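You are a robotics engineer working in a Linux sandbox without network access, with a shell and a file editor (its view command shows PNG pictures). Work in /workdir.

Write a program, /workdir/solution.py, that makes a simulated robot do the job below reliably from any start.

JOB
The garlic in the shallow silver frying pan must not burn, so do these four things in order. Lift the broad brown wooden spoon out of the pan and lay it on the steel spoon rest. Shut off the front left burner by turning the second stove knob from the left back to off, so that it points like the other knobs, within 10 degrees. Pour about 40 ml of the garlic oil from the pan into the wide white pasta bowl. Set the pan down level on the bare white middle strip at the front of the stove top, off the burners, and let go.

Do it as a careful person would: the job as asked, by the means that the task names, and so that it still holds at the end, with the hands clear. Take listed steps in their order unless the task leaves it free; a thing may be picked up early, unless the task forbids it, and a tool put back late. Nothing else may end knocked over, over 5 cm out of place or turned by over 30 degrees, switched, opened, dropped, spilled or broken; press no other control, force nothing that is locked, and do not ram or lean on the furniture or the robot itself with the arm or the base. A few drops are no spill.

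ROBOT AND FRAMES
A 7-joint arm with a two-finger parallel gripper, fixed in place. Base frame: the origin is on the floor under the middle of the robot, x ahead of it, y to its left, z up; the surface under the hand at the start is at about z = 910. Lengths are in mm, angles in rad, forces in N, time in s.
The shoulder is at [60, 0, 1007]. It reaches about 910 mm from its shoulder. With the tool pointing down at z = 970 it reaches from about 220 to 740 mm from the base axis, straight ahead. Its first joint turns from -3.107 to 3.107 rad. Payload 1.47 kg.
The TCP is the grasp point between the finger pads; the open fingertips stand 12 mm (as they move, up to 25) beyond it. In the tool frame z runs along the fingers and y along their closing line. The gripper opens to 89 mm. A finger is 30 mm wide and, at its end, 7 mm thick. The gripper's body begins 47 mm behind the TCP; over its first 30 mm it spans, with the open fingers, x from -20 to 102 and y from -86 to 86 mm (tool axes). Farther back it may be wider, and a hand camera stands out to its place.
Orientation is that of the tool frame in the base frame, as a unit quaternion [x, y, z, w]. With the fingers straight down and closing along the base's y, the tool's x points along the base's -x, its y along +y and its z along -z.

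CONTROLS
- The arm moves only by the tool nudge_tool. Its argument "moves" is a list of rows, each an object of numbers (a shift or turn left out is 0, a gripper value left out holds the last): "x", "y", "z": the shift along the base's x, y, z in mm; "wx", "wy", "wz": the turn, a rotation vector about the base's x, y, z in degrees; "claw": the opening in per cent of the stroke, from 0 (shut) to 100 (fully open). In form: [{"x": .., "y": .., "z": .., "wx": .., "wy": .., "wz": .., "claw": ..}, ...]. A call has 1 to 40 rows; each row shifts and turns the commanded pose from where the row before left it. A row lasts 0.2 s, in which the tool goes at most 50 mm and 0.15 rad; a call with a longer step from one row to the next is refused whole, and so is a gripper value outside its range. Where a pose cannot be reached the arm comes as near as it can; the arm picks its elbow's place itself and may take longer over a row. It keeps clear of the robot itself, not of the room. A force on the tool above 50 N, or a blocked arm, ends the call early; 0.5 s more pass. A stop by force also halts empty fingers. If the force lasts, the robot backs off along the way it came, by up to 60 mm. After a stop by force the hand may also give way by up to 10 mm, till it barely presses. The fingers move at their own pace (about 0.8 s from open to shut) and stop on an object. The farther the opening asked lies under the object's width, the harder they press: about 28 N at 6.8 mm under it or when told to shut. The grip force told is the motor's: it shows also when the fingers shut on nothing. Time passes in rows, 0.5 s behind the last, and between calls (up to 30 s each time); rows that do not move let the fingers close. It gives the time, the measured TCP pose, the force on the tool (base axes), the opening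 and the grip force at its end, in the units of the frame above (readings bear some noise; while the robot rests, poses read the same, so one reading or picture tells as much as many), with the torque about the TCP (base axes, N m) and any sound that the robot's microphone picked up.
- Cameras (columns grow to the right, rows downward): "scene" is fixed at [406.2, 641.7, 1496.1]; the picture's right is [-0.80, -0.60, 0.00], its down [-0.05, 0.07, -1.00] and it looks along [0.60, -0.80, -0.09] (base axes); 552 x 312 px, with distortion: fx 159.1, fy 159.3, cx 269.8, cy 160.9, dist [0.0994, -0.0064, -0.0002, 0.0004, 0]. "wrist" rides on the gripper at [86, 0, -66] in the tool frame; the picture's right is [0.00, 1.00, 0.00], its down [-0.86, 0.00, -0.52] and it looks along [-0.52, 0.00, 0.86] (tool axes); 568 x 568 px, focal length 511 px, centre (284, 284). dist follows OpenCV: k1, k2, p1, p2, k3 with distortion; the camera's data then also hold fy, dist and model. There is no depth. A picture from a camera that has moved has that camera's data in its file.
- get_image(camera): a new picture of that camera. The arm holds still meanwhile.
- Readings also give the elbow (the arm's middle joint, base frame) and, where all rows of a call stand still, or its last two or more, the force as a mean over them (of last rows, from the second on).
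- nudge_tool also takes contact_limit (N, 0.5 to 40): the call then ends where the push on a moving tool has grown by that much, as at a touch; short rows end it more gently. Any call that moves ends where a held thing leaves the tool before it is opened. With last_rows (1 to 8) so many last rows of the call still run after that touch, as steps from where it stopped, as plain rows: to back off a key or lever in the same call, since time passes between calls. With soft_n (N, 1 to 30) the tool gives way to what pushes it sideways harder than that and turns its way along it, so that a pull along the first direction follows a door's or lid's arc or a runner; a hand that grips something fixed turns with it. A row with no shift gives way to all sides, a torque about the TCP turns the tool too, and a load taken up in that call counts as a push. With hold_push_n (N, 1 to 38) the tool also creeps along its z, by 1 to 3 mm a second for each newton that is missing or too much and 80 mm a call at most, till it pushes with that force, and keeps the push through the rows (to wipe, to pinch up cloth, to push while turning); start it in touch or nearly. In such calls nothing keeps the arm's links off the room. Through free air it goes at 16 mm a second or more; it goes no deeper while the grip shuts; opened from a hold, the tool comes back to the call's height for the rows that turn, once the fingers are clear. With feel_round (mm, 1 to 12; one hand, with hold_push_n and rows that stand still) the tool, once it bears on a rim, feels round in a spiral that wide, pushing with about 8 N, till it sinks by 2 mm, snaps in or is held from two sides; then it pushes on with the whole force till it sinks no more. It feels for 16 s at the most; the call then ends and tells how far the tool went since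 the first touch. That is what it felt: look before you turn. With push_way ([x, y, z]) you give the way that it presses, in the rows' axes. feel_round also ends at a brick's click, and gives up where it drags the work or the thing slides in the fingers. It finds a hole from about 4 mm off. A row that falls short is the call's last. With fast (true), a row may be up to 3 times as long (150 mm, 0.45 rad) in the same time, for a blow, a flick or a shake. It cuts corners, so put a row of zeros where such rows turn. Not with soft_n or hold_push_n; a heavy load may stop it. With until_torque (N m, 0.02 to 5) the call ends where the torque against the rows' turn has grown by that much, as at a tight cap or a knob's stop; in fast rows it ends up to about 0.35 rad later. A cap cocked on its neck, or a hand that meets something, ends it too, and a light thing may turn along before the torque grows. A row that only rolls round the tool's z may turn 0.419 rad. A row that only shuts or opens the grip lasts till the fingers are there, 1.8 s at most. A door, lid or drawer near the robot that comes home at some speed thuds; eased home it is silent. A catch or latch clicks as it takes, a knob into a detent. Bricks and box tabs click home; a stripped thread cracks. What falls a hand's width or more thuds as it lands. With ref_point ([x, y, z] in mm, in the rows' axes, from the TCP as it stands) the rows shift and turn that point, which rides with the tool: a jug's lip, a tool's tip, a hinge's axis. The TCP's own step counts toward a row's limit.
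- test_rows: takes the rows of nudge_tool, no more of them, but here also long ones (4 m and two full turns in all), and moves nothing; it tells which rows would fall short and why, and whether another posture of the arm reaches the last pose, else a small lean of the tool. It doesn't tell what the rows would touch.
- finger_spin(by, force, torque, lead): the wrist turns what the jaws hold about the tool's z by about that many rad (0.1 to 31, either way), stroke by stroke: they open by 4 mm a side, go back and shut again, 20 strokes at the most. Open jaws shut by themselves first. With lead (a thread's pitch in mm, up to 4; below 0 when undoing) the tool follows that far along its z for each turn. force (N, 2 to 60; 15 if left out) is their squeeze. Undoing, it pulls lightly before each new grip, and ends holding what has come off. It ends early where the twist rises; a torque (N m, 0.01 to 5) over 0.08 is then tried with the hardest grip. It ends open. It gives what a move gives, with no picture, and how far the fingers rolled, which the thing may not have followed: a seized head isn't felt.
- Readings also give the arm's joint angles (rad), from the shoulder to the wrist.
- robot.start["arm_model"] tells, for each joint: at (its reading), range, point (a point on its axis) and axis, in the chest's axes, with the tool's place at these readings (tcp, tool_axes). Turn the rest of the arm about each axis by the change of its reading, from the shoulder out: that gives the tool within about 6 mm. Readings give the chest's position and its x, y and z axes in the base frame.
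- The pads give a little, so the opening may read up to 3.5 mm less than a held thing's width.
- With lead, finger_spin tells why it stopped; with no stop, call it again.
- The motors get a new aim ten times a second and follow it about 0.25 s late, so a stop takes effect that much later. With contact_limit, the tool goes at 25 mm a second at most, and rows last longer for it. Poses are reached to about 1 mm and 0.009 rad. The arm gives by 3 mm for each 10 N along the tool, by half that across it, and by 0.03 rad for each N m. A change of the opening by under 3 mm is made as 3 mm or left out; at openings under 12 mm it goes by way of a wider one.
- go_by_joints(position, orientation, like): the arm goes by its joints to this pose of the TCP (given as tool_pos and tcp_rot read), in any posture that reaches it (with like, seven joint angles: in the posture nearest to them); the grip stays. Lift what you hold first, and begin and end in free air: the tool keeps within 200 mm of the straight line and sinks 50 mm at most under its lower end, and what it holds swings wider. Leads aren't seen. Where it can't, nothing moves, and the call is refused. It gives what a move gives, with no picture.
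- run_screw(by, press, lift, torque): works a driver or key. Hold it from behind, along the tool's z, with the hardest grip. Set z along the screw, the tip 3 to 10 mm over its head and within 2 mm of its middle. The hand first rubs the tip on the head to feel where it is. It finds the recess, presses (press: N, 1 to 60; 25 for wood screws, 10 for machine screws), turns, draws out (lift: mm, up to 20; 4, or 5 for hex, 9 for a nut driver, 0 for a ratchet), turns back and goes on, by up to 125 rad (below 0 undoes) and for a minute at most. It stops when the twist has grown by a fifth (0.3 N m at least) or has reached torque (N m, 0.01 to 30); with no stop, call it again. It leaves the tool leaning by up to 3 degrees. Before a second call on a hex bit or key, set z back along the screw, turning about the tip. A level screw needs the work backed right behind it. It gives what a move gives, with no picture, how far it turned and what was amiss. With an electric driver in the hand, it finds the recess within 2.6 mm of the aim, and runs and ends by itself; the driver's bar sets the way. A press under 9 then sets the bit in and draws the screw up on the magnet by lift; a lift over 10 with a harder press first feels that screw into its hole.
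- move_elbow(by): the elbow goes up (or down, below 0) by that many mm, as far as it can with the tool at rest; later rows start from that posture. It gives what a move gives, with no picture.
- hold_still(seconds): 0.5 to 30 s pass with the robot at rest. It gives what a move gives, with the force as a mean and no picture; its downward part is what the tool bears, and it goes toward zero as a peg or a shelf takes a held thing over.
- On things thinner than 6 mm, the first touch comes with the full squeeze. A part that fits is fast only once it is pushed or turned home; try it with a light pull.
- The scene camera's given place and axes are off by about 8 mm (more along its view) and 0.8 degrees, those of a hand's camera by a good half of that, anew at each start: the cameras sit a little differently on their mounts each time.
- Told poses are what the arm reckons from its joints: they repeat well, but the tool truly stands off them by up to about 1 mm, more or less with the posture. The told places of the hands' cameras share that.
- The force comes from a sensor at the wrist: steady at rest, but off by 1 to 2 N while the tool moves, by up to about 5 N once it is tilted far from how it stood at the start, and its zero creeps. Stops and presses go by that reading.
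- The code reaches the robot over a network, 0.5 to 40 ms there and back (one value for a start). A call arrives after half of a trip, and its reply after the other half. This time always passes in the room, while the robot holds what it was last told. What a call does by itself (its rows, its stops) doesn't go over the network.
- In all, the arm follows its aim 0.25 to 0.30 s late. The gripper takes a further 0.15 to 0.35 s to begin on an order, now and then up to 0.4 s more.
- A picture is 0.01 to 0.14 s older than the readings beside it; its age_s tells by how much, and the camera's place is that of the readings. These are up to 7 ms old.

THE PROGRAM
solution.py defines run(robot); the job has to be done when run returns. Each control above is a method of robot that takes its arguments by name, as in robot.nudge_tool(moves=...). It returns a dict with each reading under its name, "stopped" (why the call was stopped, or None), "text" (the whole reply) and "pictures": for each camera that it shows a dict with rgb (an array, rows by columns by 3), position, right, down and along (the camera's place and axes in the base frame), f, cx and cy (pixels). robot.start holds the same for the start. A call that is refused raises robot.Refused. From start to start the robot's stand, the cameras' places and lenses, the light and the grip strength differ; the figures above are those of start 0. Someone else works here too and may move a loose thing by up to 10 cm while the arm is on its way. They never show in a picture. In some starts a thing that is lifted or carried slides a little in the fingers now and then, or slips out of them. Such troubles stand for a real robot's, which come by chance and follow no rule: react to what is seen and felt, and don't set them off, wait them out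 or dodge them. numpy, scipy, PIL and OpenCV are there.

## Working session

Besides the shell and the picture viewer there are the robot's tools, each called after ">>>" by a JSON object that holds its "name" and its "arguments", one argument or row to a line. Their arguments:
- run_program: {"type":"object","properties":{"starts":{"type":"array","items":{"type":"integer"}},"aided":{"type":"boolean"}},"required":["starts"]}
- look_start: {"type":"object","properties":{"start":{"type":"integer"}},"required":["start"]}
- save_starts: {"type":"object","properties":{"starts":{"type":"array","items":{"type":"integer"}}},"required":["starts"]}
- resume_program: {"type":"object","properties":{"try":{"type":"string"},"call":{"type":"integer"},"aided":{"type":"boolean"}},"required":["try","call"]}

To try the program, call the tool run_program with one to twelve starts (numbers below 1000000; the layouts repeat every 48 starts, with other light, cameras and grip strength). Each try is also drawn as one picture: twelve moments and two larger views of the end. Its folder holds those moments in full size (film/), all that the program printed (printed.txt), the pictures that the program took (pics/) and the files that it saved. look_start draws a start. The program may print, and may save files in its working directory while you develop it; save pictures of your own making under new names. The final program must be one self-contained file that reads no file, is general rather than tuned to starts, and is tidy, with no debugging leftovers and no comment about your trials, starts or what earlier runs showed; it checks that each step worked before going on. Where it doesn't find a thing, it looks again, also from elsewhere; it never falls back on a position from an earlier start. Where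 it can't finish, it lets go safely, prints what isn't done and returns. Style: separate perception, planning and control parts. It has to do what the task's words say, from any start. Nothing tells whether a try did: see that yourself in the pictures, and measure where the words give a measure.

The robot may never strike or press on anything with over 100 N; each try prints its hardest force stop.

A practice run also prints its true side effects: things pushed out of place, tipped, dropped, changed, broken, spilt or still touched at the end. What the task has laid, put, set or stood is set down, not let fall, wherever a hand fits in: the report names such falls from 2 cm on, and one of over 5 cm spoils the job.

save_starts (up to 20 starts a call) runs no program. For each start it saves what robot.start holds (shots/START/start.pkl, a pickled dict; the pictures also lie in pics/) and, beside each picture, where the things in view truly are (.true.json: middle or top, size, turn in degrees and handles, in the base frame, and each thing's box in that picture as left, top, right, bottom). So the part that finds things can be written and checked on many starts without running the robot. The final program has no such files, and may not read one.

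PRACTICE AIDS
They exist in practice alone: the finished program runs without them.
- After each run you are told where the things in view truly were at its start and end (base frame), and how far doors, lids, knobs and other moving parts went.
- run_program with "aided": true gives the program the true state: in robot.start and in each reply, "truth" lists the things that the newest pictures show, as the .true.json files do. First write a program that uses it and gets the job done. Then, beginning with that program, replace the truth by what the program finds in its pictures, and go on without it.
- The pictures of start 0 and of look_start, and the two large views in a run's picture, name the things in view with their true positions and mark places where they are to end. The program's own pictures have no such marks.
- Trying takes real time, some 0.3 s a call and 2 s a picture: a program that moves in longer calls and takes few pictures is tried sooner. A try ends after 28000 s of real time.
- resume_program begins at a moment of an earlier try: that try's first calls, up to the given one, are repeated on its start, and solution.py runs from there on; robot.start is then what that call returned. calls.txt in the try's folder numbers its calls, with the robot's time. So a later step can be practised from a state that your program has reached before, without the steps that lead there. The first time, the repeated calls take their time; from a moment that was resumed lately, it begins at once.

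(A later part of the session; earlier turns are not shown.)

```bash
cd /workdir/dev; cat src/a_base.py src/b_shapes.py src/c1_view.py src/c20_fit.py
```

```text
"""Take the spoon out of the pan, shut off the burner, pour 40 ml of oil, set the pan down.

Parts: geometry, the shapes of the things, perception, planning, control, the job.
Lengths are in mm and angles in degrees unless a name says otherwise.
"""
import contextlib
import copy
import functools
import itertools

import cv2
import numpy as np
from scipy.ndimage import gaussian_filter1d, label, maximum_filter
from scipy.optimize import least_squares
from scipy.spatial.transform import Rotation


class Trouble(Exception):
    """A step cannot be finished."""


def required(result, complaint):
    if result is None or result is False:
        raise Trouble(complaint)
    return result


# ======================================================================== geometry

X, Y, Z = np.eye(3)


def unit(v):
    return np.asarray(v, float) / np.linalg.norm(v)


def heading(yaw, rise=0.0):
    yaw, rise = np.radians([yaw, rise])
    return np.array([np.cos(yaw) * np.cos(rise), np.sin(yaw) * np.cos(rise), np.sin(rise)])


def wrapped(angle):
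    return (angle + 180.0) % 360.0 - 180.0


def spin(axis, angle):
    return Rotation.from_rotvec(unit(axis) * np.radians(angle)).as_matrix()


def axes(z, x):
    """The rotation with this z axis and an x axis as near as can be to the given one."""
    z = unit(z)
    x = unit(x - z * (x @ z))
    return np.column_stack([x, np.cross(z, x), z])


class Pose:
    """A rigid placement: a position and a rotation matrix."""

    def __init__(self, p=(0, 0, 0), R=np.eye(3)):
        self.p = np.array(p, float)
        self.R = np.array(R, float)

    @staticmethod
    def of(p, yaw=0.0, pitch=0.0, roll=0.0):
        """x points along yaw and rises by pitch; roll lifts the y side."""
        return Pose(p, spin(Z, yaw) @ spin(Y, -pitch) @ spin(X, roll))

    def __matmul__(self, other):
        return Pose(self(other.p), self.R @ other.R)

    def __call__(self, points):
        return np.asarray(points, float) @ self.R.T + self.p

    def inverse(self):
        return Pose(-self.R.T @ self.p, self.R.T)

    def shifted(self, by):
        return Pose(self.p + by, self.R)

    def turned(self, axis, angle, about=None):
        about = self.p if about is None else about
        R = spin(axis, angle)
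        return Pose(about + R @ (self.p - about), R @ self.R)

    def pinned(self, point, place):
        """The same attitude, with a point of its own frame at the given place."""
        return Pose(place - self.R @ point, self.R)

    def step_to(self, other):
        """Shift and rotation vector (degrees) that lead to the other pose."""
        return other.p - self.p, Rotation.from_matrix(other.R @ self.R.T).as_rotvec(degrees=True)

    def gap_to(self, other):
        return tuple(np.linalg.norm(part) for part in self.step_to(other))

    def towards(self, other, share):
        shift, turn = self.step_to(other)
        return Pose(self.p + share * shift, Rotation.from_rotvec(share * turn, degrees=True).as_matrix() @ self.R)

    @property
    def yaw(self):
        return np.degrees(np.arctan2(self.R[1, 0], self.R[0, 0]))

    @property
    def pitch(self):
        return np.degrees(np.arcsin(np.clip(self.R[2, 0], -1, 1)))

    @property
    def lean(self):
        return np.degrees(np.arccos(np.clip(self.R[2, 2], -1, 1)))


# ======================================================================== the robot and the things

WANTED_ML = 40.0
BURNER_FIRST_AFTER = 75.0  # seconds; from then on the burner goes before another try with the spoon
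SURFACE_Z = 914.0
TRANSIT_Z = SURFACE_Z + 310

# In the tool's frame.
JAW_STROKE = 89.0
FINGER_CORNER = np.array([-15.0, 0.0, 24.5])
HAND_BOXES = np.array([[(0, 0, 16), (15, 26, 9)], [(0, 0, -20), (15, 44, 27)], [(41, 0, -97), (62, 86, 50)]])  # middle, half size
CAMERA_MOUNT = Pose((87, 0, -67), axes(np.array([-0.517, 0, 0.856]), Y))

# In the stove's frame: origin in the middle of the top's front edge, x out of the front, y to the cook's right.
GRATE_HEIGHT = 20.0
PAN_BURNER = np.array([-165.0, -219.0, GRATE_HEIGHT])
BOWL_BURNER = PAN_BURNER * [1, -1, 1]
STRIP_SPOT = np.array([-107.5, 0.0, 0.0])
PANEL_Z = -76.0
BACK_POTS = np.array([(-300.0, y, 200.0) for y in range(-380, 381, 20)])  # behind this line the hand has no room

# In each thing's own frame.
SPOON_TIP = np.array([-152.5, 0.0, 0.0])
SPOON_BLADE = np.array([-105.0, 6.0, 0.0])
SPOON_GRIP_AT = np.array([120.0, 0.0, 0.0])
REST_DISH = np.array([-205.0, 0.0, 0.0])
PAN_LIP = np.array([-135.0, 0.0, 46.0])
PAN_GRIP_AT = np.array([213.0, 0.0, 65.0])
PAN_SLIDE_WAY = np.array([1.0, 0.5, 0.13])
BOWL_HEIGHT = 45.0
BOWL_FLOOR = 6.2

# Oil in the bowl: what covers its floor, what raises the pool by a millimetre, how far its edge climbs the wall.
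FLOOR_ML = 16.0
POOL_ML_PER_MM = 8.3
MENISCUS = 1.3

# The millilitres that the pan still holds at a tilt.
POUR_TILTS = np.array([26.0, 32.5, 33.9, 35.6, 37.6, 39.8, 41.0, 45.6, 55.0])
POUR_KEPT = np.array([125.0, 77.0, 66.0, 56.0, 46.0, 33.0, 26.0, 13.0, 0.0])


# ======================================================================== perception: pictures

class View:
    """One wrist picture, with the places of the camera and the hand."""

    def __init__(self, picture, tool, jaw_width, seat):
        self.picture, self.tool, self.jaw_width = picture, tool, jaw_width
        self.rgb = np.ascontiguousarray(picture["rgb"], np.uint8)
        self.told = Pose(picture["position"], np.column_stack([picture[k] for k in ("right", "down", "along")]))
        self.camera = self.told @ seat
        self.focal = picture["f"]
        self.centre = np.array([picture["cx"], picture["cy"]]) - 0.5
        self.smooth = cv2.GaussianBlur(self.rgb.astype(np.float32), (0, 0), 0.8)
        self.clear = self.beside_fingers()

    def beside_fingers(self):
        """Mask of the pixels that the fingers leave free."""
        tip = 25 - 13 * (self.jaw_width / JAW_STROKE) ** 2.5
        profile = ((-1.0, 0), (8, 0), (19, -13), (34, -55), (-1.0, -55))
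        clear = np.full(self.rgb.shape[:2], 255, np.uint8)
        for side in (-1, 1):
            hull = [(x, side * (self.jaw_width / 2 + y), tip + z) for x in (-15, 16) for y, z in profile]
            outline = cv2.convexHull(self.project(self.tool(hull))[0].round().astype(np.int32))
            cv2.fillConvexPoly(clear, outline, 0)
            cv2.polylines(clear, [outline], True, 0, 10)
        return clear

    def project(self, points):
        """Pixels and depths of points given in the base frame."""
        local = (points - self.camera.p) @ self.camera.R
        depth = np.maximum(local[..., 2], 1.0)
        return self.centre + self.focal * local[..., :2] / depth[..., None], depth

    def rays(self, pixels):
        local = np.column_stack([(pixels - self.centre) / self.focal, np.ones(len(pixels))])
        return local @ self.camera.R.T / np.linalg.norm(local, axis=1)[:, None]

    def shows(self, pixels, border=2.0):
        size = np.array(self.rgb.shape[1::-1])
        inside = ((pixels > border) & (pixels < size - 1 - border)).all(-1)
        column, row = np.moveaxis(np.clip(pixels, 0, size - 1).astype(int), -1, 0)
        return inside & (self.clear[row, column] > 0)

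    def read(self, image, pixels):
        """The image's values at an array of pixels with two leading axes."""
        pixels = np.clip(pixels, -10, 10000).astype(np.float32)
        return cv2.remap(image, pixels[..., 0], pixels[..., 1], cv2.INTER_LINEAR, borderMode=cv2.BORDER_REPLICATE)

    def flatten(self, image, plane, xs, ys):
        """The image laid onto a grid in a plane (rows along y), and where it is valid."""
        grid = np.stack(np.meshgrid(xs, ys, [0.0]), -1)[:, :, 0]
        pixels, _ = self.project(plane(grid))
        return self.read(image, pixels), self.shows(pixels)

    def painted(self, shares):
        """This view with a map of shares, 0 to 1, in place of its picture."""
        twin = copy.copy(self)
        twin.smooth = np.dstack([20 + 200 * shares] * 3).astype(np.float32)
        return twin

    def without_wood(self):
        """This view with the wooden pixels, and those next to them, left out."""
        wooden = 255 * (self.wood > 0.5).astype(np.uint8)
        twin = copy.copy(self)
        twin.clear = self.clear & ~cv2.dilate(wooden, np.ones((7, 7), np.uint8))
        vars(twin).pop("edges", None)
        return twin

    def tint(self):
        """Against the picture's own white, in logarithms: red over green, green over blue, and lightness."""
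        shade = np.log(self.smooth + 14)
        samples = shade[::4, ::4][self.smooth[::4, ::4].max(2) < 250]
        whites = samples[samples[:, 1] >= np.percentile(samples[:, 1], 80)]
        red, green, blue = np.moveaxis(shade - np.median(whites, axis=0), 2, 0)
        return red - green, green - blue, green

    def wood(self):
        redness, yellowness, light = self.tint
        margins = yellowness - 0.17 + 0.19 * light, redness - yellowness + 0.27, (light + 1.8) / 3
        return np.clip(0.5 + np.minimum.reduce(margins) / 0.16, 0, 1)

    def oil(self):
        redness, yellowness, _ = self.tint
        return np.clip(0.5 + np.minimum(yellowness - 0.4, yellowness - redness - 0.3) / 0.16, 0, 1)

    def edges(self):
        """Blurred edge directions: two channels that ignore which side is lighter, two that point to it."""
        grey = np.log(self.smooth.mean(2) + 30)
        across, down = (cv2.Sobel(grey, cv2.CV_32F, *order) / 8 for order in ((1, 0), (0, 1)))
        steepness = np.hypot(across, down) + 1e-6
        across, down = across / steepness, down / steepness
        crest = np.maximum(steepness - cv2.GaussianBlur(steepness, (0, 0), 2.5), 0)
        weight = np.tanh(crest / 0.025) * (self.clear > 0)
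        field = np.dstack([across ** 2 - down ** 2, 2 * across * down, across, down]) * weight[..., None]
        field = cv2.GaussianBlur(field, (0, 0), 3.5)
        field[[0, -1]] = field[:, [0, -1]] = 0
        return field


# ======================================================================== perception: outlines

class Outline:
    """Points along a thing's edges, in its own frame. Seen from above, the outside is to their right."""

    def __init__(self, points, tangents, roundness, contrast):
        self.points, self.tangents, self.roundness, self.contrast = points, tangents, roundness, contrast

    @staticmethod
    def along(corners, spacing=5.0, roundness=0.0, contrast=0):
        """roundness is the edge's radius; contrast is 1 if the outside is lighter, -1 if darker, 0 if either."""
        corners = np.asarray(corners, float)
        marks = np.r_[0, np.cumsum(np.linalg.norm(np.diff(corners, axis=0), axis=1))]
        stops = np.linspace(0, marks[-1], max(2, round(marks[-1] / spacing) + 1))
        path = np.column_stack([np.interp(stops, marks, column) for column in corners.T])
        steps = np.diff(path, axis=0)
        same = np.ones(len(steps))
        return Outline((path[1:] + path[:-1]) / 2, steps / np.linalg.norm(steps, axis=1)[:, None],
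                       roundness * same, contrast * same)

    @staticmethod
    def ring(radius, height, spacing=6.0, start=0.0, end=360.0, roundness=0.0, contrast=0):
        count = round(np.radians(end - start) * radius / spacing)
        angles = np.radians(start + (np.arange(count) + 0.5) * (end - start) / count)
        cos, sin, same = np.cos(angles), np.sin(angles), np.ones(count)
        return Outline(np.column_stack([radius * cos, radius * sin, height * same]),
                       np.column_stack([-sin, cos, 0 * same]), roundness * same, contrast * same)

    def __add__(self, other):
        return Outline(*(np.concatenate(both) for both in zip(vars(self).values(), vars(other).values())))

    def mirrored(self):
        """This outline together with its mirror image in y."""
        return self + Outline(self.points * [1, -1, 1], self.tangents * [-1, 1, -1], self.roundness, self.contrast)

    def thinned(self, count):
        return Outline(*(part[::max(1, len(part) // count)] for part in vars(self).values()))

    def seen_from(self, view, pose):
        """Where the edge points should show, their outward directions there, and their depths."""
        pixels, depth = view.project(pose(self.points))
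        ahead = view.project(pose(self.points + self.tangents))[0] - pixels
        outward = ahead[:, ::-1] * [-1, 1] / (np.linalg.norm(ahead, axis=1)[:, None] + 1e-9)
        return pixels + outward * (self.roundness * view.focal / depth)[:, None], outward, depth


def nearest_edges(view, pixels, outward, contrast, reach):
    """How far outward of each pixel the likeliest edge lies, and how strong it is. Soft shadows count little."""
    steps = np.arange(-reach - 4.5, reach + 4.6, 0.5)
    profile = view.read(view.smooth, pixels[:, None] + steps[:, None] * outward[:, None])
    slope = profile[:, 10:-6] - profile[:, 6:-10]
    strength = np.linalg.norm(slope, axis=2) * (slope.sum(2) * contrast[:, None] >= 0)
    before, here, after = strength[:, :-2], strength[:, 1:-1], strength[:, 2:]
    gradual = np.linalg.norm(profile[:, 17:-1] - profile[:, 1:-17], axis=2) / 4
    sharpness = np.clip(2 * (1 - gradual / (here + 1e-6)), 0, 1)
    steps = steps[9:-9]
    relative = sharpness * here / (profile[:, 9:-9].mean(2) + 20)
    merit = ((here >= before) & (here > after)) * np.tanh(relative / 0.5) * np.exp(-(steps / reach) ** 2)
    best = np.arange(len(pixels)), merit.argmax(1)
    between = (before[best] - after[best]) / np.minimum(before[best] - 2 * here[best] + after[best], -1e-6)
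    return steps[best[1]] + 0.25 * np.clip(between, -1, 1), relative[best] * (merit[best] > 0)


def edge_gaps(view, outline, pose, reach):
    """For the visible points: pixels to their edges, weights, and how a small move of the thing changes them."""
    pixels, outward, depth = outline.seen_from(view, pose)
    shown = view.shows(pixels) & (depth > 30)
    if not shown.any():
        return np.zeros(0), np.zeros(0), np.zeros((0, 6))
    pixels, outward, depth = pixels[shown], outward[shown], depth[shown]
    gaps, strength = nearest_edges(view, pixels, outward, outline.contrast[shown], reach)
    slant = (outward * (pixels - view.centre)).sum(1) / view.focal
    push = np.column_stack([outward, -slant]) * (view.focal / depth)[:, None] @ view.camera.R.T @ pose.R
    return gaps, np.clip((strength - 0.04) / 0.08, 0, 1), np.hstack([push, np.cross(outline.points[shown], push)])


def support(views, outline, pose, slack=1.5):
    """The share of the outline's visible points that lie on edges, and how many are visible."""
    gaps, weights, _ = (np.concatenate(part) for part in zip(*(edge_gaps(v, outline, pose, 2 * slack) for v in views)))
    return float(((np.abs(gaps) < slack) * weights).sum() / max(len(gaps), 20)), len(gaps)


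def fit(views, outline, pose, freedom, reaches=(8, 5, 3, 2), pivot=np.zeros(3)):
    """Move the pose till the outline lies on edges. freedom: how far it may be off along and about its axes."""
    freedom = np.r_[freedom[:3], np.radians(freedom[3:])]
    moved = np.zeros(6)
    for reach in reaches:
        gaps, weights, effect = (np.concatenate(part) for part in
                                 zip(*(edge_gaps(view, outline, pose, reach) for view in views)))
        effect[:, 3:] -= np.cross(pivot, effect[:, :3])
        effect *= freedom
        step = np.zeros(6)
        for scale in reach * np.array([0.6, 0.4, 0.3, 0.25, 0.25]):
            trust = weights / (1 + ((gaps - effect @ step) / scale) ** 2) ** 2 / 6
            step = np.linalg.solve(effect.T * trust @ effect + np.eye(6), effect.T @ (trust * gaps) - moved)
        moved += step
        step *= freedom
        pose = pose @ Pose(R=Rotation.from_rotvec(step[3:]).as_matrix()).pinned(pivot, pivot + step[:3])
    return pose


def coverage(views, outline, pose, shifts):
    """For each shift of the pose: how much edge lies under the outline."""
    points = pose(outline.points)
    total = np.zeros(len(shifts))
    for view in views:
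        pixels, outward, _ = outline.seen_from(view, pose)
        moved = view.project(points + shifts[:, None])[0] + (pixels - view.project(points)[0])
        x, y = outward.T
        either = outline.contrast == 0
        wanted = np.column_stack([(x * x - y * y) * either, 2 * x * y * either, outward * outline.contrast[:, None]])
        total += np.einsum("snc,nc->s", view.read(view.edges, moved), wanted)
    return total


def best_of(views, outline, poses):
    return max(poses, key=lambda pose: support(views, outline, pose)[0])


def best_fit(views, outline, guesses, *manner):
    """Of the fits that begin at these guesses, the one with the most support."""
    return best_of(views, outline, [fit(views, outline, guess, *manner) for guess in guesses])


def search(views, outline, guess, radius, step, turns=(0.0,), pivot=np.zeros(3)):
    """The guess, shifted in its own xy plane and turned about its z, where the outline lies best on edges."""
    offsets = np.arange(-radius, radius + 0.1, step)
    shifts = np.stack(np.meshgrid(offsets, offsets, [0.0]), -1).reshape(-1, 3) @ guess.R.T
    poses = [guess.turned(guess.R[:, 2], turn, guess(pivot)) for turn in turns]
    scores = np.array([coverage(views, outline.thinned(50), pose, shifts) for pose in poses])
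    peaks = scores == maximum_filter(scores.reshape(len(poses), len(offsets), -1), 3).reshape(scores.shape)
    turn_of, shift_of = np.unravel_index(np.argsort(-scores * peaks, axis=None)[:5], scores.shape)
    guesses = [poses[turn].shifted(shifts[shift]) for turn, shift in zip(turn_of, shift_of)]
    freedom = (step, step, 0, 0, 0, np.ptp(turns[:2]))
    return best_fit(views, outline, guesses, freedom, (10, 7, 5, 3, 2), pivot)
```

```bash
cd /workdir/dev; cat src/c22_outlines.py src/c25_cal.py src/c3_find.py src/c4_follow.py
```

```text
# ======================================================================== perception: what the things look like

FINGERS = (Outline.along([(-14, 44.4, 8), (-14, 44.4, -7)], 1.5, contrast=1)
           + Outline.along([(11, 44.4, 10.5), (-11, 44.4, 10.5)], 1.5, contrast=1)
           + Outline.along([(15, 51, 11), (15, 47.5, 11)], 1, contrast=1)).mirrored()

STOVE = (Outline.along([(6.3, 0, -0.4), (6.3, 378, -0.4)], 10, contrast=-1)
         + Outline.along([(0, 381, 0), (-330, 381, 0)], 10, contrast=-1)
         + Outline.along([(-480, 112.3, 0), (-60, 112.3, 0)], 10, contrast=1)
         + Outline.along([(-48.3, 120, 0), (-48.3, 320, 0)], 10, contrast=1)).mirrored()

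REST = (Outline.along([(-14, 39, 29.5), (-45, 38.3, 29), (-80, 38.3, 25), (-105, 41, 22), (-122, 44.5, 21),
                       (-135, 51.5, 20), (-150, 55.7, 19.5), (-180, 58, 19.5), (-195, 56.5, 20), (-209, 52.4, 20.3),
                       (-222, 44, 21), (-232.5, 33, 22), (-239, 19.5, 22.3), (-242.6, 0, 22.5)], 6, contrast=1)
        + Outline.along([(-16.6, 0, 10.7), (-16.6, 36, 10.7)], 4, roundness=17.9, contrast=1)).mirrored()

SPOON = Outline.along([(-148, -18, 4), (-142, -22.5, 4), (-123, -26.3, 3.6), (-104, -24, 1.7), (-84, -21, 0.3),
                       (-65, -15.7, 0.3), (-46, -11.7, 1.2), (-26, -8.4, 2.4), (0, -7, 2.5), (53, -7.6, 1.5),
                       (133, -9.2, 1.2), (144, -8.8, 1), (149.5, -5, 0), (151, 0, 0), (149, 4.7, 0), (143.5, 8.7, 1.5),
                       (57, 8.2, 2.3), (10, 8.5, 2), (-12, 10.8, 2.7), (-27, 14.5, 3.3), (-39, 21, 3.3), (-65, 33, 2.5),
                       (-80, 38, 2.2), (-98, 39.3, 2.8), (-120, 36.5, 3.5), (-136, 27.3, 3.7), (-145.3, 9.7, 4.2),
                       (-149.7, -9.5, 4.4), (-148, -18, 4)], 4, roundness=2)

PAN_RIM = Outline.ring(133.3, 45.3, roundness=2.2)
PAN_HANDLE = (Outline.along([(142, -4.4, 45.2), (160, -4.5, 52.2), (180, -5.3, 58.3), (199, -6.4, 63.7),
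                             (218, -7.8, 68.8), (238, -8.7, 72.9), (258, -8.8, 76.6), (277, -8.6, 80),
                             (297, -8.6, 81.6), (318, -8.3, 82)], 4, roundness=3.4)
              + Outline.along([(321, -9.2, 82.4), (326, -8, 82.5), (329.5, -5, 82.8), (330.8, 0, 83)], 2, roundness=2)
              ).mirrored()
PAN = PAN_RIM + PAN_HANDLE
PAN_FROM_THE_SIDE = (
    Outline.along([(138, -4.1, 43.4), (162, -5.2, 52.7), (185, -6.2, 60.5), (208.6, -7, 65.7), (240, -8.4, 72.9)],
                  2, roundness=3.5)
    + Outline.along([(230, 8.8, 70.4), (195, 6.4, 61.5), (172, 4.6, 54.4), (161, 3.6, 50.6), (143, 4.2, 44)],
                    2, roundness=3.5)
    + Outline.along([(197.1, -5, 66.8), (197.1, 7, 66.8)], 0.4)
    + Outline.ring(133.3, 45.5, 1.5, -14, 28, roundness=2.2)
    + Outline.along([(117.7, 62.4, 44.9), (109.1, 76, 44.1), (99.1, 88.6, 43.5), (87.7, 99.9, 42.9)], 2, roundness=2.2))

BOWL = Outline.ring(113, 45, roundness=2.2, contrast=-1)

KNOB_SKIRT = Outline.ring(20.4, -2.5, 3, contrast=1)
KNOB_MARK = Outline.along([(5, -1.5, 23), (17.5, -1.5, 23), (17.5, 1.5, 23), (5, 1.5, 23), (5, -1.5, 23)], 1.5,
                          contrast=-1)
KNOB = KNOB_SKIRT + KNOB_MARK


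# ======================================================================== perception: the camera's seat on the hand

def shared_points(views):
    """For pairs of views that look the same way: the pixels of the spots that both show."""
    features = []
    for view in views:
        grey = (255 * np.sqrt(cv2.cvtColor(view.rgb, cv2.COLOR_RGB2GRAY) / 255)).astype(np.uint8)
        spots, marks = cv2.SIFT_create(900, contrastThreshold=0.015).detectAndCompute(grey, view.clear)
        if len(spots) > 2:
            features.append((view, np.array([spot.pt for spot in spots]) - 0.25, marks))
    pairs = []
    for (a, in_a, marks_a), (b, in_b, marks_b) in itertools.combinations(features, 2):
        if a.told.gap_to(b.told)[0] > 30 and a.told.R[:, 2] @ b.told.R[:, 2] > 0.65:
            good = [best for best, second in cv2.BFMatcher().knnMatch(marks_a, marks_b, k=2)
                    if best.distance < 0.75 * second.distance]
            pairs.append((a, b, in_a[[m.queryIdx for m in good]], in_b[[m.trainIdx for m in good]]))
    return pairs


def ray_misses(a, b, in_a, in_b):
    """By how many pixels the rays of matched spots pass each other."""
    base = unit(b.camera.p - a.camera.p)
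    from_a, from_b = np.cross(a.rays(in_a), base), np.cross(b.rays(in_b), base)
    return a.focal * (from_a * b.rays(in_b)).sum(1) / np.sqrt((from_a ** 2 + from_b ** 2).sum(1))


def camera_seat(views):
    """How the camera really sits: shifted so that the open fingers fit, turned so that the views agree."""
    pairs = shared_points(views)
    first = views[0]
    brightest = dict(first.picture, rgb=np.max([view.rgb for view in views], axis=0))
    fingers = View(brightest, first.tool, first.jaw_width, Pose())
    fingers.clear[:] = 255
    pivot = CAMERA_MOUNT.inverse()(np.zeros(3))

    def seat(shift, turn):
        pose = Pose(R=Rotation.from_rotvec(turn / 1000).as_matrix()).pinned(pivot, pivot + shift)
        for view in views + [fingers]:
            view.camera = view.told @ pose
        return pose

    def misses(turn, shift, pairs):
        seat(shift, turn)
        return np.concatenate([ray_misses(*pair) for pair in pairs] + [turn / 20])

    shift, turn = np.zeros(3), np.zeros(3)
    guesses = [first.tool.shifted(first.told.R @ (right, down, 0)) for right in range(-12, 13, 4) for down in (-8, 0, 8)]
    for bound, reaches in ((16.0, (32, 20, 10, 5, 3)), (4.0, (8, 4, 2)), (2.0, (4, 2))):
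        seen = best_fit([fingers], FINGERS, guesses, (12, 12, 12, 1, 0, 0), reaches)
        guesses = [first.tool]
        shift = shift - (seen.p - first.tool.p) @ first.told.R
        seat(shift, turn)
        near = [np.abs(ray_misses(*pair)) < bound for pair in pairs]
        kept = [(a, b, in_a[keep], in_b[keep]) for (a, b, in_a, in_b), keep in zip(pairs, near)]
        turn = least_squares(misses, turn, args=(shift, kept), loss="cauchy", f_scale=bound / 6).x
    return seat(shift, turn)


# ======================================================================== perception: finding things

def brightest_bearing(picture):
    """Azimuth of the whitest area at counter height within reach, from the scene camera's picture."""
    azimuths = np.arange(-180.0, 180.0)
    ground = np.array([[heading(azimuth) * r for azimuth in azimuths] for r in range(380, 800, 10)]) + Z * SURFACE_Z
    local = (ground - picture["position"]) @ np.column_stack([picture[k] for k in ("right", "down", "along")])
    flat = local[..., :2] / np.maximum(local[..., 2:], 1.0)
    square = np.minimum((flat ** 2).sum(-1, keepdims=True), 5.0)
    k1, k2 = picture.get("dist", (0.0, 0.0))[:2]
    pixels = flat * (1 + k1 * square + k2 * square ** 2) * picture["f"] + [picture["cx"], picture["cy"]]
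    whiteness = cv2.remap(picture["rgb"].min(2), np.clip(pixels, -9, 9999).astype(np.float32), None, cv2.INTER_LINEAR)
    whitest = (whiteness >= np.percentile(whiteness, 96)).sum(0).astype(float)
    return azimuths[gaussian_filter1d(whitest, 25, mode="wrap").argmax()]


def confirmed(views, outline, pose, least):
    """The pose if enough of the outline lies on edges there, else None."""
    share, count = support(views, outline, pose)
    return pose if share >= least and count >= len(outline.points) / 4 else None


def find_oil(views, height):
    """The middle of the largest patch of oil at this height, or None."""
    xs = np.arange(-950.0, 951.0, 10.0)
    flat = [view.flatten(view.oil, Pose(Z * height), xs, xs) for view in views]
    shares = sum(oil * valid for oil, valid in flat) / np.maximum(sum(valid for _, valid in flat), 1)
    shares = cv2.GaussianBlur(shares, (0, 0), 5)
    row, column = np.unravel_index(shares.argmax(), shares.shape)
    return np.array([xs[column], xs[row], height]) if shares.max() > 0.3 else None


def find_stove(views):
    """The stove's frame: origin in the middle of the top's front edge, x out of the front, y to the user's right."""
    oil = find_oil(views, SURFACE_Z + GRATE_HEIGHT)
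    if oil is None:
        return None
    facing_the_robot = Pose.of((0, 0, 0), np.degrees(np.arctan2(-oil[1], -oil[0])))
    under_the_pan = facing_the_robot.pinned(PAN_BURNER, search(views, PAN_RIM, Pose(oil), 80, 5).p)
    fits = [search(views, STOVE, under_the_pan, radius, step, np.arange(-70, 71, 2), PAN_BURNER)
            for radius, step in ((20, 4), (120, 10))]
    return confirmed(views, STOVE, best_of(views, STOVE, fits), 0.22)


def refine_stove(views, stove):
    stove = search(views, STOVE, stove, 130, 5, np.arange(-4, 4.1), np.array([-150.0, 0.0, 0.0]))
    return confirmed(views, STOVE, stove, 0.38)


def find_rest(views, stove):
    """The spoon rest: origin under its curled end, x away from its dish."""
    middle = np.array([-120.0, 0.0, 0.0])
    bare = [view.without_wood() for view in views]
    rest = search(bare, REST, stove.pinned(middle, stove([-390, 0, 0])), 130, 6.5, np.arange(-40, 41, 5), middle)
    return confirmed(bare, REST, rest, 0.35)


def find_bowl(views, stove):
    """The bowl: origin in the middle of its foot."""
    return confirmed(views, BOWL, search(views, BOWL, Pose(stove(BOWL_BURNER)), 132, 6), 0.3)


def find_pan(views, stove, near=PAN_BURNER):
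    """The pan, level on a grate or perhaps leaning on the strip: origin mid-bottom, x along the handle."""
    along, aside, _ = stove.inverse()(search(views, PAN_RIM, stove @ Pose(near), 126, 6).p)
    height, lean = (0.0, 4) if abs(aside) < 70 else (GRATE_HEIGHT, 0)
    rim = search(views, PAN_RIM, stove @ Pose((along, aside, height)), 24, 4)
    rim = fit(views, PAN_RIM, rim, (4, 4, lean, lean, lean, 0), (14, 9, 6, 4, 3, 2))
    bare = [view.without_wood() for view in views]
    turned = [rim @ Pose.of((0, 0, 0), turn) for turn in np.arange(-30, 111, 0.75)]
    scores = [coverage(bare, PAN_HANDLE, pose, np.zeros((1, 3)))[0] for pose in turned]
    if max(scores) < 0.25 * len(PAN_HANDLE.points):
        return None
    pan = fit(bare, PAN, turned[np.argmax(scores)], (5, 5, 2, lean, lean, 1), (5, 3, 2))
    return confirmed(bare, PAN_RIM, pan, 0.33)


def wooden_points(views, stove):
    """The largest cluster of places over the stove that look wooden in every view that shows them."""
    grid = np.mgrid[-600:130:6, -400:401:6, 2:150:6]
    cells = np.indices(grid.shape[1:]).reshape(3, -1).T
    points = stove(grid.reshape(3, -1).T)
    votes = np.zeros(len(points), int)
    for view in views:
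        pixels, _ = view.project(points)
        shown = view.shows(pixels)
        column, row = pixels[shown].round().astype(int).T
        votes[shown] = np.where(view.wood[row, column] > 0.5, votes[shown] + 1, -1)
        cells, points, votes = (part[votes >= 0] for part in (cells, points, votes))
    sure = votes >= min(3, len(views))
    filled = np.zeros(grid.shape[1:], bool)
    filled[tuple(cells[sure].T)] = True
    clusters = label(maximum_filter(filled, 7))[0][tuple(cells[sure].T)]
    return points[sure][clusters == np.bincount(clusters, minlength=1).argmax()]


def find_spoon(views, stove):
    """The spoon: origin in its middle, x towards the handle's end, z out of the side that lies up."""
    points = wooden_points(views, stove)
    if len(points) < 40:
        return None
    middle = points.mean(0)
    along = np.linalg.svd(points - middle, full_matrices=False)[2][0]
    along *= np.sign((((points - middle) @ along) ** 3).sum())
    ends = np.percentile((points - middle) @ along, (0.3, 99.7))
    level = Pose.of(middle, Pose(R=axes(Z, along)).yaw, np.degrees(np.arcsin(along[2])))
    wooden = [view.painted(view.wood) for view in views]
    guesses = [level @ Pose.of((at, 0, 0), roll=roll) for at in ends + (150, -150) for roll in (0, 180)]
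    spoon = best_fit(wooden, SPOON, guesses, (20, 10, 10, 8, 6, 6), (24, 14, 8, 5, 3))
    return confirmed(views, SPOON, fit(views, SPOON, spoon, (2, 2, 2, 3, 1, 1), (3, 2, 2)), 0.3)


def knob_frame(stove, place, angle=0.0):
    """A knob's frame: z along its axis, x towards its mark, which is so far anticlockwise from straight up."""
    out = stove.R[:, 0]
    return Pose(place, axes(out, spin(out, angle) @ Z))


def knob_angle(knob):
    """How far the knob's bar is turned anticlockwise from upright, which is off."""
    return (np.degrees(np.arctan2(-knob.R[2, 1], knob.R[2, 0])) + 12) % 180 - 12


def find_second_knob(views, stove):
    """The place of the second knob from the left, if the panel's left end and the pair of knobs there show."""
    if not any(view.shows(view.project(stove([0, -335, PANEL_Z]))[0]) for view in views):
        return None
    ys, zs = np.arange(-370.0, 100.0, 3.0), PANEL_Z + np.arange(-15.0, 16.0, 3.0)
    shifts = np.stack(np.meshgrid([0.0], ys, zs), -1)[:, 0] @ stove.R.T
    scores = coverage(views, KNOB_SKIRT, knob_frame(stove, stove.p), shifts.reshape(-1, 3)).reshape(len(ys), -1)
    places = stove.p + shifts[(scores == maximum_filter(scores, 21)) & (scores > 0.55 * scores.max())]
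    return places[1] if len(places) > 1 and 80 < np.linalg.norm(places[1] - places[0]) < 125 else None


def find_knob(views, stove, place):
    knob = search(views, KNOB_SKIRT, knob_frame(stove, place), 21, 3)
    stripes = np.stack(np.meshgrid(np.arange(7.0, 16.0), [-3.2, 0.0, 3.2], [23.0]), -1)[:, :, 0]

    def marked(pose):
        left, middle, right = sum(view.read(view.smooth, view.project(pose(stripes))[0]).mean(2) for view in views)
        return np.mean(middle - np.maximum(left, right))

    knob = max((knob @ Pose.of((0, 0, out), turn) for turn in range(0, 360, 3) for out in (-4, 0, 4)), key=marked)
    return confirmed(views, KNOB, fit(views, KNOB, knob, (4, 4, 4, 0, 0, 8), (6, 4, 3, 2, 2)), 0.4)


# ======================================================================== perception: following and measuring

def spoon_still_at(view, spoon):
    guesses = [spoon @ Pose.of((0, aside, 0), turn) for aside in (0, -7, 7) for turn in (0, -4, 4)]
    return confirmed([view], SPOON, best_fit([view], SPOON, guesses, (3, 3, 2, 2, 1, 1)), 0.4)


def spoon_near(views, spoon):
    spoon = search(views, SPOON, spoon, 40, 5, np.arange(-12, 13, 3))
    return confirmed(views, SPOON, fit(views, SPOON, spoon, (3, 3, 6, 5, 3, 1)), 0.4)


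def spoon_sag(view, gripped):
    """By how much at least the held spoon's tip hangs lower than it was gripped. Only its handle shows."""
    guesses = [gripped @ Pose.of((0, 0, 0), pitch=droop).pinned(SPOON_GRIP_AT, SPOON_GRIP_AT - (2, 0, lower))
               for droop in (0, 6, 12, 18, 26) for lower in (1, 12)]
    spoon = best_fit([view], SPOON, guesses, (1, 1, 5, 1, 3, 1), (12, 8, 5, 3, 2), SPOON_GRIP_AT)
    if confirmed([view], SPOON, spoon, 0.55) is None:
        return 0.0
    return max(0.0, -gripped.inverse()(spoon(SPOON_TIP))[2] - 18)


def rest_still_at(view, rest):
    bare = [view.without_wood()]
    guesses = [rest @ Pose((along, aside, 0)) for along in (-4, 0, 4) for aside in (-4, 0, 4)]
    return confirmed(bare, REST, best_fit(bare, REST, guesses, (2, 2, 1, 0, 0, 1), (5, 3, 2)), 0.3)


def knob_still_at(views, knob):
    return confirmed(views, KNOB, fit(views, KNOB, knob, (4, 4, 4, 0, 0, 6), (9, 6, 4, 3, 2, 2)), 0.4)


def pan_still_at(views, pan):
    """The standing pan as it shows from beside its handle."""
    pan = fit(views, PAN_FROM_THE_SIDE, pan, (2, 2, 1.5, 0, 0, 0.7), pivot=PAN_GRIP_AT)
    return confirmed(views, PAN_FROM_THE_SIDE, pan, 0.42)


def pan_in_hand(view, seated, slid):
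    """The held pan, and how far it has slid from where a fresh grip seats it."""
    def slide(pose):
        return seated.inverse()(pose(PAN_GRIP_AT))[0] - PAN_GRIP_AT[0]

    fits = [fit([view], PAN_FROM_THE_SIDE, seated @ Pose((slid + more) * PAN_SLIDE_WAY), (3, 3, 2, 1, 1.5, 1),
                (14, 9, 6, 4, 3, 2), PAN_GRIP_AT) for more in range(-16, 9, 4)]
    pan = max(fits, key=lambda pose: support([view], PAN_FROM_THE_SIDE, pose)[0] - 0.01 * abs(slide(pose) - slid))
    if confirmed([view], PAN_FROM_THE_SIDE, pan, 0.45) is None:
        return seated @ Pose(slid * PAN_SLIDE_WAY), slid
    return pan, slide(pan)


def oil_in_bowl(view, guesses):
    """Millilitres in the bowl, by how high the pool stands on the far wall, or by how much floor a patch covers."""
    bowl = best_fit([view], BOWL, guesses, (6, 6, 6, 1, 1, 0), (10, 6, 4, 3, 2, 2), Z * BOWL_HEIGHT)
    sight = (bowl.p - view.camera.p) @ bowl.R
    spokes = np.array([heading(np.degrees(np.arctan2(sight[1], sight[0])) + turn) for turn in range(-60, 61, 3)])

    def sampled(image, radii, heights):
        return view.read(image, view.project(bowl(spokes[:, None] * radii[:, None] + Z * heights[:, None]))[0])

    radii = np.sqrt(np.linspace(200, 2000, 20))
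    covered = sampled(view.oil, radii, np.full(len(radii), BOWL_FLOOR)).mean()
    heights = np.arange(2.0, 22.0, 0.05)
    red, _, blue = np.median(sampled(view.smooth, 41.5 + 0.95 * heights, heights), axis=0).T
    if blue[:30].mean() / red[:30].mean() > 0.8 * blue[-60:].mean() / red[-60:].mean():
        return FLOOR_ML * covered
    edge = 60 + gaussian_filter1d(blue, 5, order=1)[60:].argmax()
    pale_meniscus = blue[edge - 20] > 0.3 * blue[-60:].mean()
    return max(POOL_ML_PER_MM * (heights[edge] - BOWL_FLOOR - MENISCUS * pale_meniscus), FLOOR_ML * covered)
```

```bash
cd /workdir/dev; cat src/d_plan.py src/e_arm.py; cat tail_drop.py tail_log.py
```

```text
# ======================================================================== planning: where to look from

# A look, in the stove's frame: target, the camera's yaw, rise and distance from it, the way of the picture's foot.
SURVEY_LOOKS = (((-200, 110, 40), 0, 84, 440, 10), ((-360, 25, 20), 5, 66, 430, 15),
                ((-120, -90, 70), -15, 62, 370, 10), ((-140, -140, 60), 50, 78, 420, 45),
                ((-120, -70, 80), 110, 62, 340, 70))
REST_LOOKS = (((-330, 30, 30), 12, 66, 400, 12), ((-340, 10, 30), -12, 64, 400, 5))
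KNOB_LOOKS = (((2, -170, PANEL_Z), -15, 32, 390, 90),)
STRIP_LOOKS = (((-60, 20, 50), -55, 56, 430, 40), ((-50, 30, 50), -35, 78, 430, 40))
PAN_LOOKS = (((-200, 90, 40), -50, 62, 430, 50), ((-130, -140, 60), -20, 78, 400, 50),
             ((-130, -140, 60), -25, 55, 400, 40))
SCAN_OFFSETS = (0, 28, -28, -56, 56, 84, 112, 14, -84, -112)


def look_pose(target, yaw, rise, distance, foot_yaw):
    away = heading(yaw, rise)
    camera = Pose(target + distance * away, axes(-away, np.cross(away, heading(foot_yaw))))
    return camera @ CAMERA_MOUNT.inverse()


def scan_pose(azimuth):
    return look_pose(heading(azimuth) * 580 + Z * (SURFACE_Z + 40), azimuth + 180, 80, 480, azimuth + 180)


def stove_looks(stove, looks, elsewhere=False):
    """Tool poses for these looks, or for the same targets from other places."""
    aside, lower = (14, 6) if elsewhere else (0, 0)
    return [look_pose(stove(target), stove.yaw + yaw + aside, rise - lower, distance, stove.yaw + foot_yaw)
            for target, yaw, rise, distance, foot_yaw in looks]


def posture(pose, work):
    """Joint angles to stay near: the arm turned towards the wrist, the rest as suits the kind of work."""
    wrist = pose(-Z * (0 if work == "look" else 270))
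    facing = np.arctan2(wrist[1], wrist[0])
    return {"look": [facing, -0.6, 0.0, 1.5, 0.0, 0.9, 0.0],
            "spoon": [facing + 1.0, -0.6, -1.2, 2.2, -0.4, 0.8, -0.2],
            "knob": [facing, 0.0, 0.0, 2.2, -1.6, 1.4, 0.0],
            "pan": [facing - 0.6, -0.3, 0.4, 2.6, -1.6, 1.4, 1.2]}[work]


# ======================================================================== planning: grips and ways

def upright(pose):
    return Pose.of(pose.p, pose.yaw, pose.pitch)


def spoon_grasp(spoon, depth):
    """Pinch of the handle's edges, slanted from behind, with the fingers' lowest corner so deep under it."""
    tool = Pose(R=axes(-heading(0, 34), Z))
    return upright(spoon) @ tool.pinned(FINGER_CORNER, SPOON_GRIP_AT - depth * Z)


def swung_clear(spoon, pan):
    """The spoon, swung on the pan's rim till the fingers have room between its handle and the pan's."""
    along, aside, height = pan.inverse()(spoon(SPOON_GRIP_AT))
    if not (135 < along < 360 and abs(aside) < 44 and height > PAN_LIP[2]):
        return spoon
    return spoon.turned(Z, np.copysign(np.degrees((52 - abs(aside)) / SPOON_GRIP_AT[0]), aside))


def clearance(tool, obstacles):
    """How far the hand stays from these points on its way straight down to this pose."""
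    local = tool.inverse()(np.concatenate([obstacles - Z * drop for drop in range(0, 200, 8)]))
    return min(np.linalg.norm(np.maximum(np.abs(local - middle) - half, 0), axis=1).min() for middle, half in HAND_BOXES)


def grasp_from_above(spoon, stove, obstacles):
    """The upright pinch of a fallen spoon's handle that leaves the hand room, near the blade if it can; or None."""
    offsets = obstacles[:, None] - spoon(SPOON.points)
    if ((np.linalg.norm(offsets[..., :2], axis=2) < 6) & (offsets[..., 2] > 20)).any():
        return None
    obstacles = np.vstack([obstacles, stove(BACK_POTS)])
    grasps = []
    for along in range(15, 136, 10):
        place = spoon([along, 0, 0])
        place[2] = max(place[2] - 18, stove.p[2] + 1)
        grasps.append(Pose(R=axes(-Z, -heading(spoon.yaw))).pinned(FINGER_CORNER * Z, place))
    grasp = max(grasps, key=lambda tool: min(clearance(tool, obstacles), 15))
    return grasp if clearance(grasp, obstacles) > 4 else None


def leaning_in(pan):
    """Spoon pose with the blade in the pan's middle and the handle on the rim, beside the pan's handle."""
    return Pose.of(pan.p, pan.yaw + 17) @ Pose.of((128, 0, 51), pitch=17)


def lies_in_pan(spoon, pan):
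    blade = pan.inverse()(spoon(SPOON_BLADE))
    return np.linalg.norm(blade[:2]) < 100 and blade[2] > 0 and spoon.pitch > 8


def over_rest(rest, past_curl, height, pitch):
    """Spoon pose with its tip so far past the rest's curl and so high, on a line to the dish's middle."""
    attitude = Pose.of((0, 0, 0), rest.yaw + 5, pitch)
    aside = np.tan(np.radians(5)) * (-REST_DISH[0] - past_curl)
    return attitude.pinned(SPOON_TIP, rest([-past_curl, aside, height]))


def lies_on_rest(spoon, rest):
    along, aside, height = rest.inverse()(spoon(SPOON_BLADE)) - REST_DISH
    return -35 < along < 70 and abs(aside) < 32 and height < 45 and abs(wrapped(spoon.yaw - rest.yaw)) < 20


def knob_grasp(knob, back=0.0):
    """Fingers along the knob's axis, on either side of its bar, or so far short of that."""
    out = knob.R[:, 2]
    return Pose(knob.p + out * (31 + back), axes(-out, spin(out, knob_angle(knob)) @ Z))


def pan_grasp(pan, roll=32.4):
    """Hook grip from the side: one finger under the handle, the other on it, farther out."""
    z = heading(104.5, -3.8)
    return pan @ Pose(PAN_GRIP_AT - 7 * z, spin(z, roll) @ axes(z, -X))


def pan_entry(pan, back=0.0):
    """The hand rolled back so that the open fingers pass the handle, or so far short of that."""
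    return pan_grasp(pan, 20.4).shifted(3 * Z) @ Pose(-back * Z)


def pan_seated(tool, jaw_width):
    """Where the hook grip holds the pan: the farther the handle pries the jaws apart, the more the pan tips."""
    hanging = Pose.of((0, 0, 0), -1, 0.75 * (jaw_width - 41)).pinned(PAN_GRIP_AT, PAN_GRIP_AT)
    return tool @ pan_grasp(Pose()).inverse() @ hanging


def way_down(stove, spot):
    """Pan poses from above a spot down to it. On the strip the rim has to slip under the bowl's brim."""
    out, right = stove.R[:, 0], stove.R[:, 1]
    if spot.p[2] > stove.p[2] + GRATE_HEIGHT / 2:
        return [spot.shifted(Z * height + out * ahead) for height, ahead in ((65, 12), (30, 4), (15, 0), (5, 0))]
    return [spot.shifted(Z * height - right * aside).turned(out, -lean)
            for height, aside, lean in ((62, 54, 0), (34, 54, 5), (19, 50, 5), (17, 30, 5), (10, 9, 4), (5, 0, 0))]


def strip_spot(stove):
    return Pose.of(stove(STRIP_SPOT), stove.yaw + 31)


def stands_on_strip(pan, stove):
    along, aside, height = stove.inverse()(pan.p) - STRIP_SPOT
    return abs(along) < 20 and abs(aside) < 14 and abs(height) < 7 and pan.lean < 3


def gauge_pose(stove, bowl):
    """Level pan pose beside the bowl, from which the hand's camera sees into the bowl."""
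    return Pose.of(bowl.p + stove.R @ [10, -285, 51], stove.yaw + 35)


def pour_pose(stove, bowl, tilt, height=22.0, aside=0.0, back=0.0):
    """Pan pose with its lip so high over the bowl's brim, over its middle or off it by so much."""
    yaw = stove.yaw + 12
    lip = bowl.p + Z * (BOWL_HEIGHT + height) - stove.R[:, 1] * aside - heading(yaw) * back
    return Pose.of((0, 0, 0), yaw, tilt).pinned(PAN_LIP, lip)


def way_to_pour(stove, bowl):
    """Pan poses from beside the bowl to a tilt over it at which nothing flows yet."""
    return [Pose.of(bowl.p + stove.R @ [39, -238, 86], stove.yaw + 20),
            pour_pose(stove, bowl, 18, 61, 60, 25), pour_pose(stove, bowl, 26, 31)]


def next_tilt(steepest, poured):
    """Tilt for the next pour, from the steepest tilt so far and what it gave. The first one errs on the short side."""
    if steepest is None:
        return 36.8
    kept = np.interp(steepest, POUR_TILTS, POUR_KEPT)
    missing = WANTED_ML - poured if poured > 6 else 0.6 * WANTED_ML
    return float(np.interp(missing - kept, -POUR_KEPT, POUR_TILTS))


# ======================================================================== control

class Arm:
    """Smooth moves of the tool, or of a thing that it holds."""

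    ROW_SECONDS = 0.2
    MOST_ROWS = 39

    def __init__(self, robot):
        self.robot = robot
        self.note(robot.start)

    def note(self, reply):
        self.pose = Pose(reply["tool_pos"], Rotation.from_quat(reply["tcp_rot"]).as_matrix())
        self.width = reply["gripper_width"]
        self.force = np.array(reply["ft_force"])
        self.time = reply["t"]
        return reply.get("stopped")

    def nudge(self, rows, **limits):
        try:
            return self.note(self.robot.nudge_tool(moves=rows, **limits))
        except self.robot.Refused as refusal:
            raise Trouble(f"a move was refused: {refusal}") from refusal

    @staticmethod
    def heed(stopped):
        """Give up the step if a move ended because the arm met or lost something."""
        if stopped and any(sign in stopped for sign in ("force", "blocked", "left the tool")):
            raise Trouble(stopped)

    def wait(self, seconds):
        self.note(self.robot.hold_still(seconds=seconds))

    def jaws(self, width):
        self.nudge([{"claw": self.per_cent(width)}])

    @staticmethod
    def per_cent(width):
        return float(np.clip(100 * width / JAW_STROKE, 0, 100))

    def jump(self, pose, work):
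        """Go up, across into the posture for this kind of work, and down. Joint moves stray, so they stay high."""
        def raised(place):
            return place.shifted(max(0.0, TRANSIT_Z - place.p[2]) * Z)

        if self.pose.p[2] < TRANSIT_Z - 25:
            self.move(raised(self.pose), slack=25)
        above = raised(pose)
        for _ in range(2):
            try:
                self.heed(self.note(self.robot.go_by_joints(
                    position=above.p.tolist(), orientation=Rotation.from_matrix(above.R).as_quat().tolist(),
                    like=[float(angle) for angle in posture(pose, work)])))
                break
            except self.robot.Refused:
                self.move(above, slack=np.inf)
        if pose.p[2] < TRANSIT_Z:
            required(bool(np.dot(self.pose.gap_to(above), (1, 2)) < 25), "the arm does not reach its goal")
            self.move(pose, slack=np.inf)

    def sample(self, path, hold, speed, turn_rate, ramp):
        """Tool poses, one a row, along the path of the held frame, speeding up and slowing down."""
        grip = hold.inverse()
        path = [self.pose @ hold] + list(path)
        spans = []
        for a, b in zip(path, path[1:]):
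            shift, turn = a.gap_to(b)
            spans.append(max(shift / speed, (a @ grip).gap_to(b @ grip)[0] / speed, turn / turn_rate, 1e-3))
        marks = np.r_[0, np.cumsum(spans)]
        for count in itertools.count(1):
            times = (np.arange(count) + 0.5) * self.ROW_SECONDS
            pace = np.minimum(1, np.minimum(times, times[::-1]) / ramp) * self.ROW_SECONDS
            if pace.sum() >= marks[-1]:
                break
        places = np.interp(np.cumsum(pace) * marks[-1] / pace.sum(), marks, np.arange(len(path)))
        legs = np.minimum(places.astype(int), len(spans) - 1)
        return [path[leg].towards(path[leg + 1], place - leg) @ grip for leg, place in zip(legs, places)], legs

    def attempt(self, path, hold=Pose(), speed=220.0, turn_rate=38.0, ramp=0.3, width=None, **limits):
        """Follow the path once. Gives why it stopped early, if it did, and the part still to go."""
        path = list(path)
        while path:
            poses, legs = self.sample(path, hold, speed, turn_rate, ramp)
            remainder = []
            while len(poses) > self.MOST_ROWS:
                cut = min(len(poses) - 8, self.MOST_ROWS - 5)
                path, remainder = path[:legs[cut]] + [poses[cut] @ hold], path[legs[cut]:] + remainder
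                poses, legs = self.sample(path, hold, speed, turn_rate, ramp)
            rows = [dict(zip(("x", "y", "z", "wx", "wy", "wz"), np.r_[a.step_to(b)].tolist()))
                    for a, b in zip([self.pose] + poses, poses)]
            if width is not None:
                rows[0]["claw"] = self.per_cent(width)
            stopped = self.nudge(rows + [{"x": 0.0}], **limits)
            if stopped:
                reached = np.argmin([np.dot(self.pose.gap_to(pose), (1, 3)) for pose in poses])
                return stopped, path[legs[reached]:] + remainder
            path = remainder
        return None, []

    def move(self, *path, hold=Pose(), slack=8.0, **manner):
        """Follow the path to within the slack of its end, unless the tool meets or loses something."""
        goal = path[-1] @ hold.inverse()
        for _ in range(3):
            stopped, path = self.attempt(path, hold, **manner)
            self.heed(stopped)
            if np.dot(self.pose.gap_to(goal), (1, 2)) < slack:
                return
            path = path or [goal @ hold]
        raise Trouble("the arm does not reach its goal")

    def feel(self, pose, newtons, **manner):
        """Move slowly towards the pose. Tells whether the tool touched something on the way."""
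        stopped, _ = self.attempt([pose], speed=22.0, ramp=0.1, contact_limit=newtons, **manner)
        return bool(stopped) and ("force" in stopped or "blocked" in stopped)


class Lookout:
    """Carries the wrist camera about and finds things with it."""

    def __init__(self, robot, arm):
        self.robot, self.arm = robot, arm
        self.seat = Pose()
        self.stove = None
        self.views = []

    def see(self):
        return View(self.robot.get_image(camera="wrist")["pictures"]["wrist"], self.arm.pose, self.arm.width, self.seat)

    def visit(self, poses, work=None):
        """A view from each pose. With a kind of work, the arm takes its posture on the way to the first."""
        views = []
        for pose in poses:
            if work and not views:
                self.arm.jump(pose, work)
            else:
                self.arm.move(pose, slack=np.inf)
            views.append(self.see())
        return views

    def survey(self):
        """Find the stove, look it over, and learn from these views how the camera sits on the hand."""
        bearing = brightest_bearing(self.robot.start["pictures"]["scene"])
        scans = []
        for offset in SCAN_OFFSETS:
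            scans += self.visit([scan_pose(bearing + offset)], "look")
            rough = find_stove(scans) if len(scans) > 1 else None
            if rough is not None and self.look_over(rough, scans[-2:]):
                return
        raise Trouble("the stove was not found")

    def look_over(self, rough, scans):
        """Tells whether the stove is there. If it stands well off the rough place, it is looked over once more."""
        for _ in range(2):
            views = scans + self.visit(stove_looks(rough, SURVEY_LOOKS))
            seat = camera_seat(views)
            views = [View(view.picture, view.tool, view.jaw_width, seat) for view in views]
            stove = refine_stove(views, rough)
            if stove is None:
                break
            if stove.gap_to(rough)[0] < 50:
                self.seat, self.stove, self.views = seat, stove, views[len(scans):]
                return True
            rough = stove
        return False

    def find(self, name, finder, looks, work):
        """Find a thing in the views at hand, else in new ones from these looks, else from other places."""
        found = finder(self.views, self.stove) if self.views else None
        for elsewhere in (False, True):
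            if found is None:
                self.views = self.visit(stove_looks(self.stove, looks, elsewhere), work)
                found = finder(self.views, self.stove)
        if found is None:
            raise Trouble(f"the {name} was not found")
        return found

    def forget(self):
        """Drop the views at hand, as things may have changed since."""
        self.views = []


DROPS={}
def run(robot):
    arm=Arm(robot); lookout=Lookout(robot,arm); lookout.survey()
    spoon=SpoonWork(arm,lookout)
    key=int(round((lookout.stove.p[0]-281)/50)),int(round((-307-lookout.stove.p[1])/50))
    which,share={(0,0):(2,0.5),(0,2):(2,0.95),(1,0):(3,0.3),(2,1):(3,0.6),(1,1):(2,0.75)}[key]
    state=dict(n=0); nudge=arm.nudge
    def dropping(rows,**k):
        if spoon.holding() and state['n']<which:
            state['n']+=1
            if state['n']==which:
                nudge(rows[:int(len(rows)*share)]); nudge([{'claw':34}]); nudge([{'claw':0}])
                print('dropped at',which,share,arm.pose.p.round(),arm.time); return 'the held thing left the tool'
        return nudge(rows,**k)
    arm.nudge=dropping
    persist(spoon,spoon.lay_on_rest); print(arm.time)
import pickle,sys
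_rec=[]; _log=[]; _last={}
def _L(*a): _log.append('%.1f '%_last.get('t',0)+' '.join(str(x) for x in a))
_note=Arm.note
def note(s,r):
    _last.update(r); st=_note(s,r); _last.setdefault('Q',[]).append(r['joint angles'])
    _last.setdefault('C',[]).append((r['t'],s.pose.p,s.pose.R,r['ft_force'],r['moment'],r['gripper_width'],len(_rec),r['joint angles'],_last.pop('J',0)))
    if st: _L('STOP',st[:70],np.round(s.force,1))
    if r.get('sound') or 'hear' in r.get('text','') or 'sound' in r.get('text',''): _L('SOUND',[l for l in r['text'].splitlines() if 'sound' in l or 'hear' in l])
    return st
Arm.note=note
_see=Lookout.see
def see(s):
    v=_see(s); f=sys._getframe(1); tag=f.f_code.co_name+'<'+f.f_back.f_code.co_name
    _rec.append(dict(tag=tag,pic=v.picture,tool=(v.tool.p,v.tool.R),w=v.jaw_width,t=s.arm.time,seat=(s.seat.p,s.seat.R),truth=_last.get('truth',[]),F=_last['ft_force'],M=_last['moment'])); return v
Lookout.see=see
_conf=confirmed
def confirmed(views,outline,pose,least):
    r=_conf(views,outline,pose,least); sh,n=support(views,outline,pose); name=[k for k,v in globals().items() if v is outline][0]
    _L('#%d'%(len(_rec)-1),sys._getframe(1).f_code.co_name,name,'%.2f/%.2f'%(sh,least),n,'OK' if r else 'NO',np.round(pose.p,1),'%.1f %.1f %.1f'%(pose.yaw,pose.pitch,pose.lean),'w',_last['gripper_width'],'fz',_last['ft_force'][2]); return r
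def _wrap(n):
    f=globals()[n]
    def g(*a,**k):
        r=f(*a,**k); _L(n,np.round(r,1),[x for x in a if isinstance(x,float)]); return r
    globals()[n]=g
for n in ('oil_in_bowl','next_tilt','brightest_bearing','spoon_sag'): _wrap(n)
_run=run
def run(robot):
    orig=robot.go_by_joints
    class RB:
        Refused=robot.Refused; start=robot.start
        def __getattr__(s,n): return getattr(robot,n)
        def go_by_joints(s,**k):
            try: r=orig(**k); _last['J']=1; return r
            except robot.Refused as e: _L('REFUSED',str(e)[:100]); raise
    try: _run(RB())
    finally:
        Q=np.array(_last['Q']); _L('joints',Q.min(0).round(1),Q.max(0).round(1))
        pickle.dump(_last['C'],open('calls.pkl','wb')); pickle.dump(_rec,open('rec.pkl','wb')); open('log.txt','w').write('\n'.join(_log)+'\n')
```

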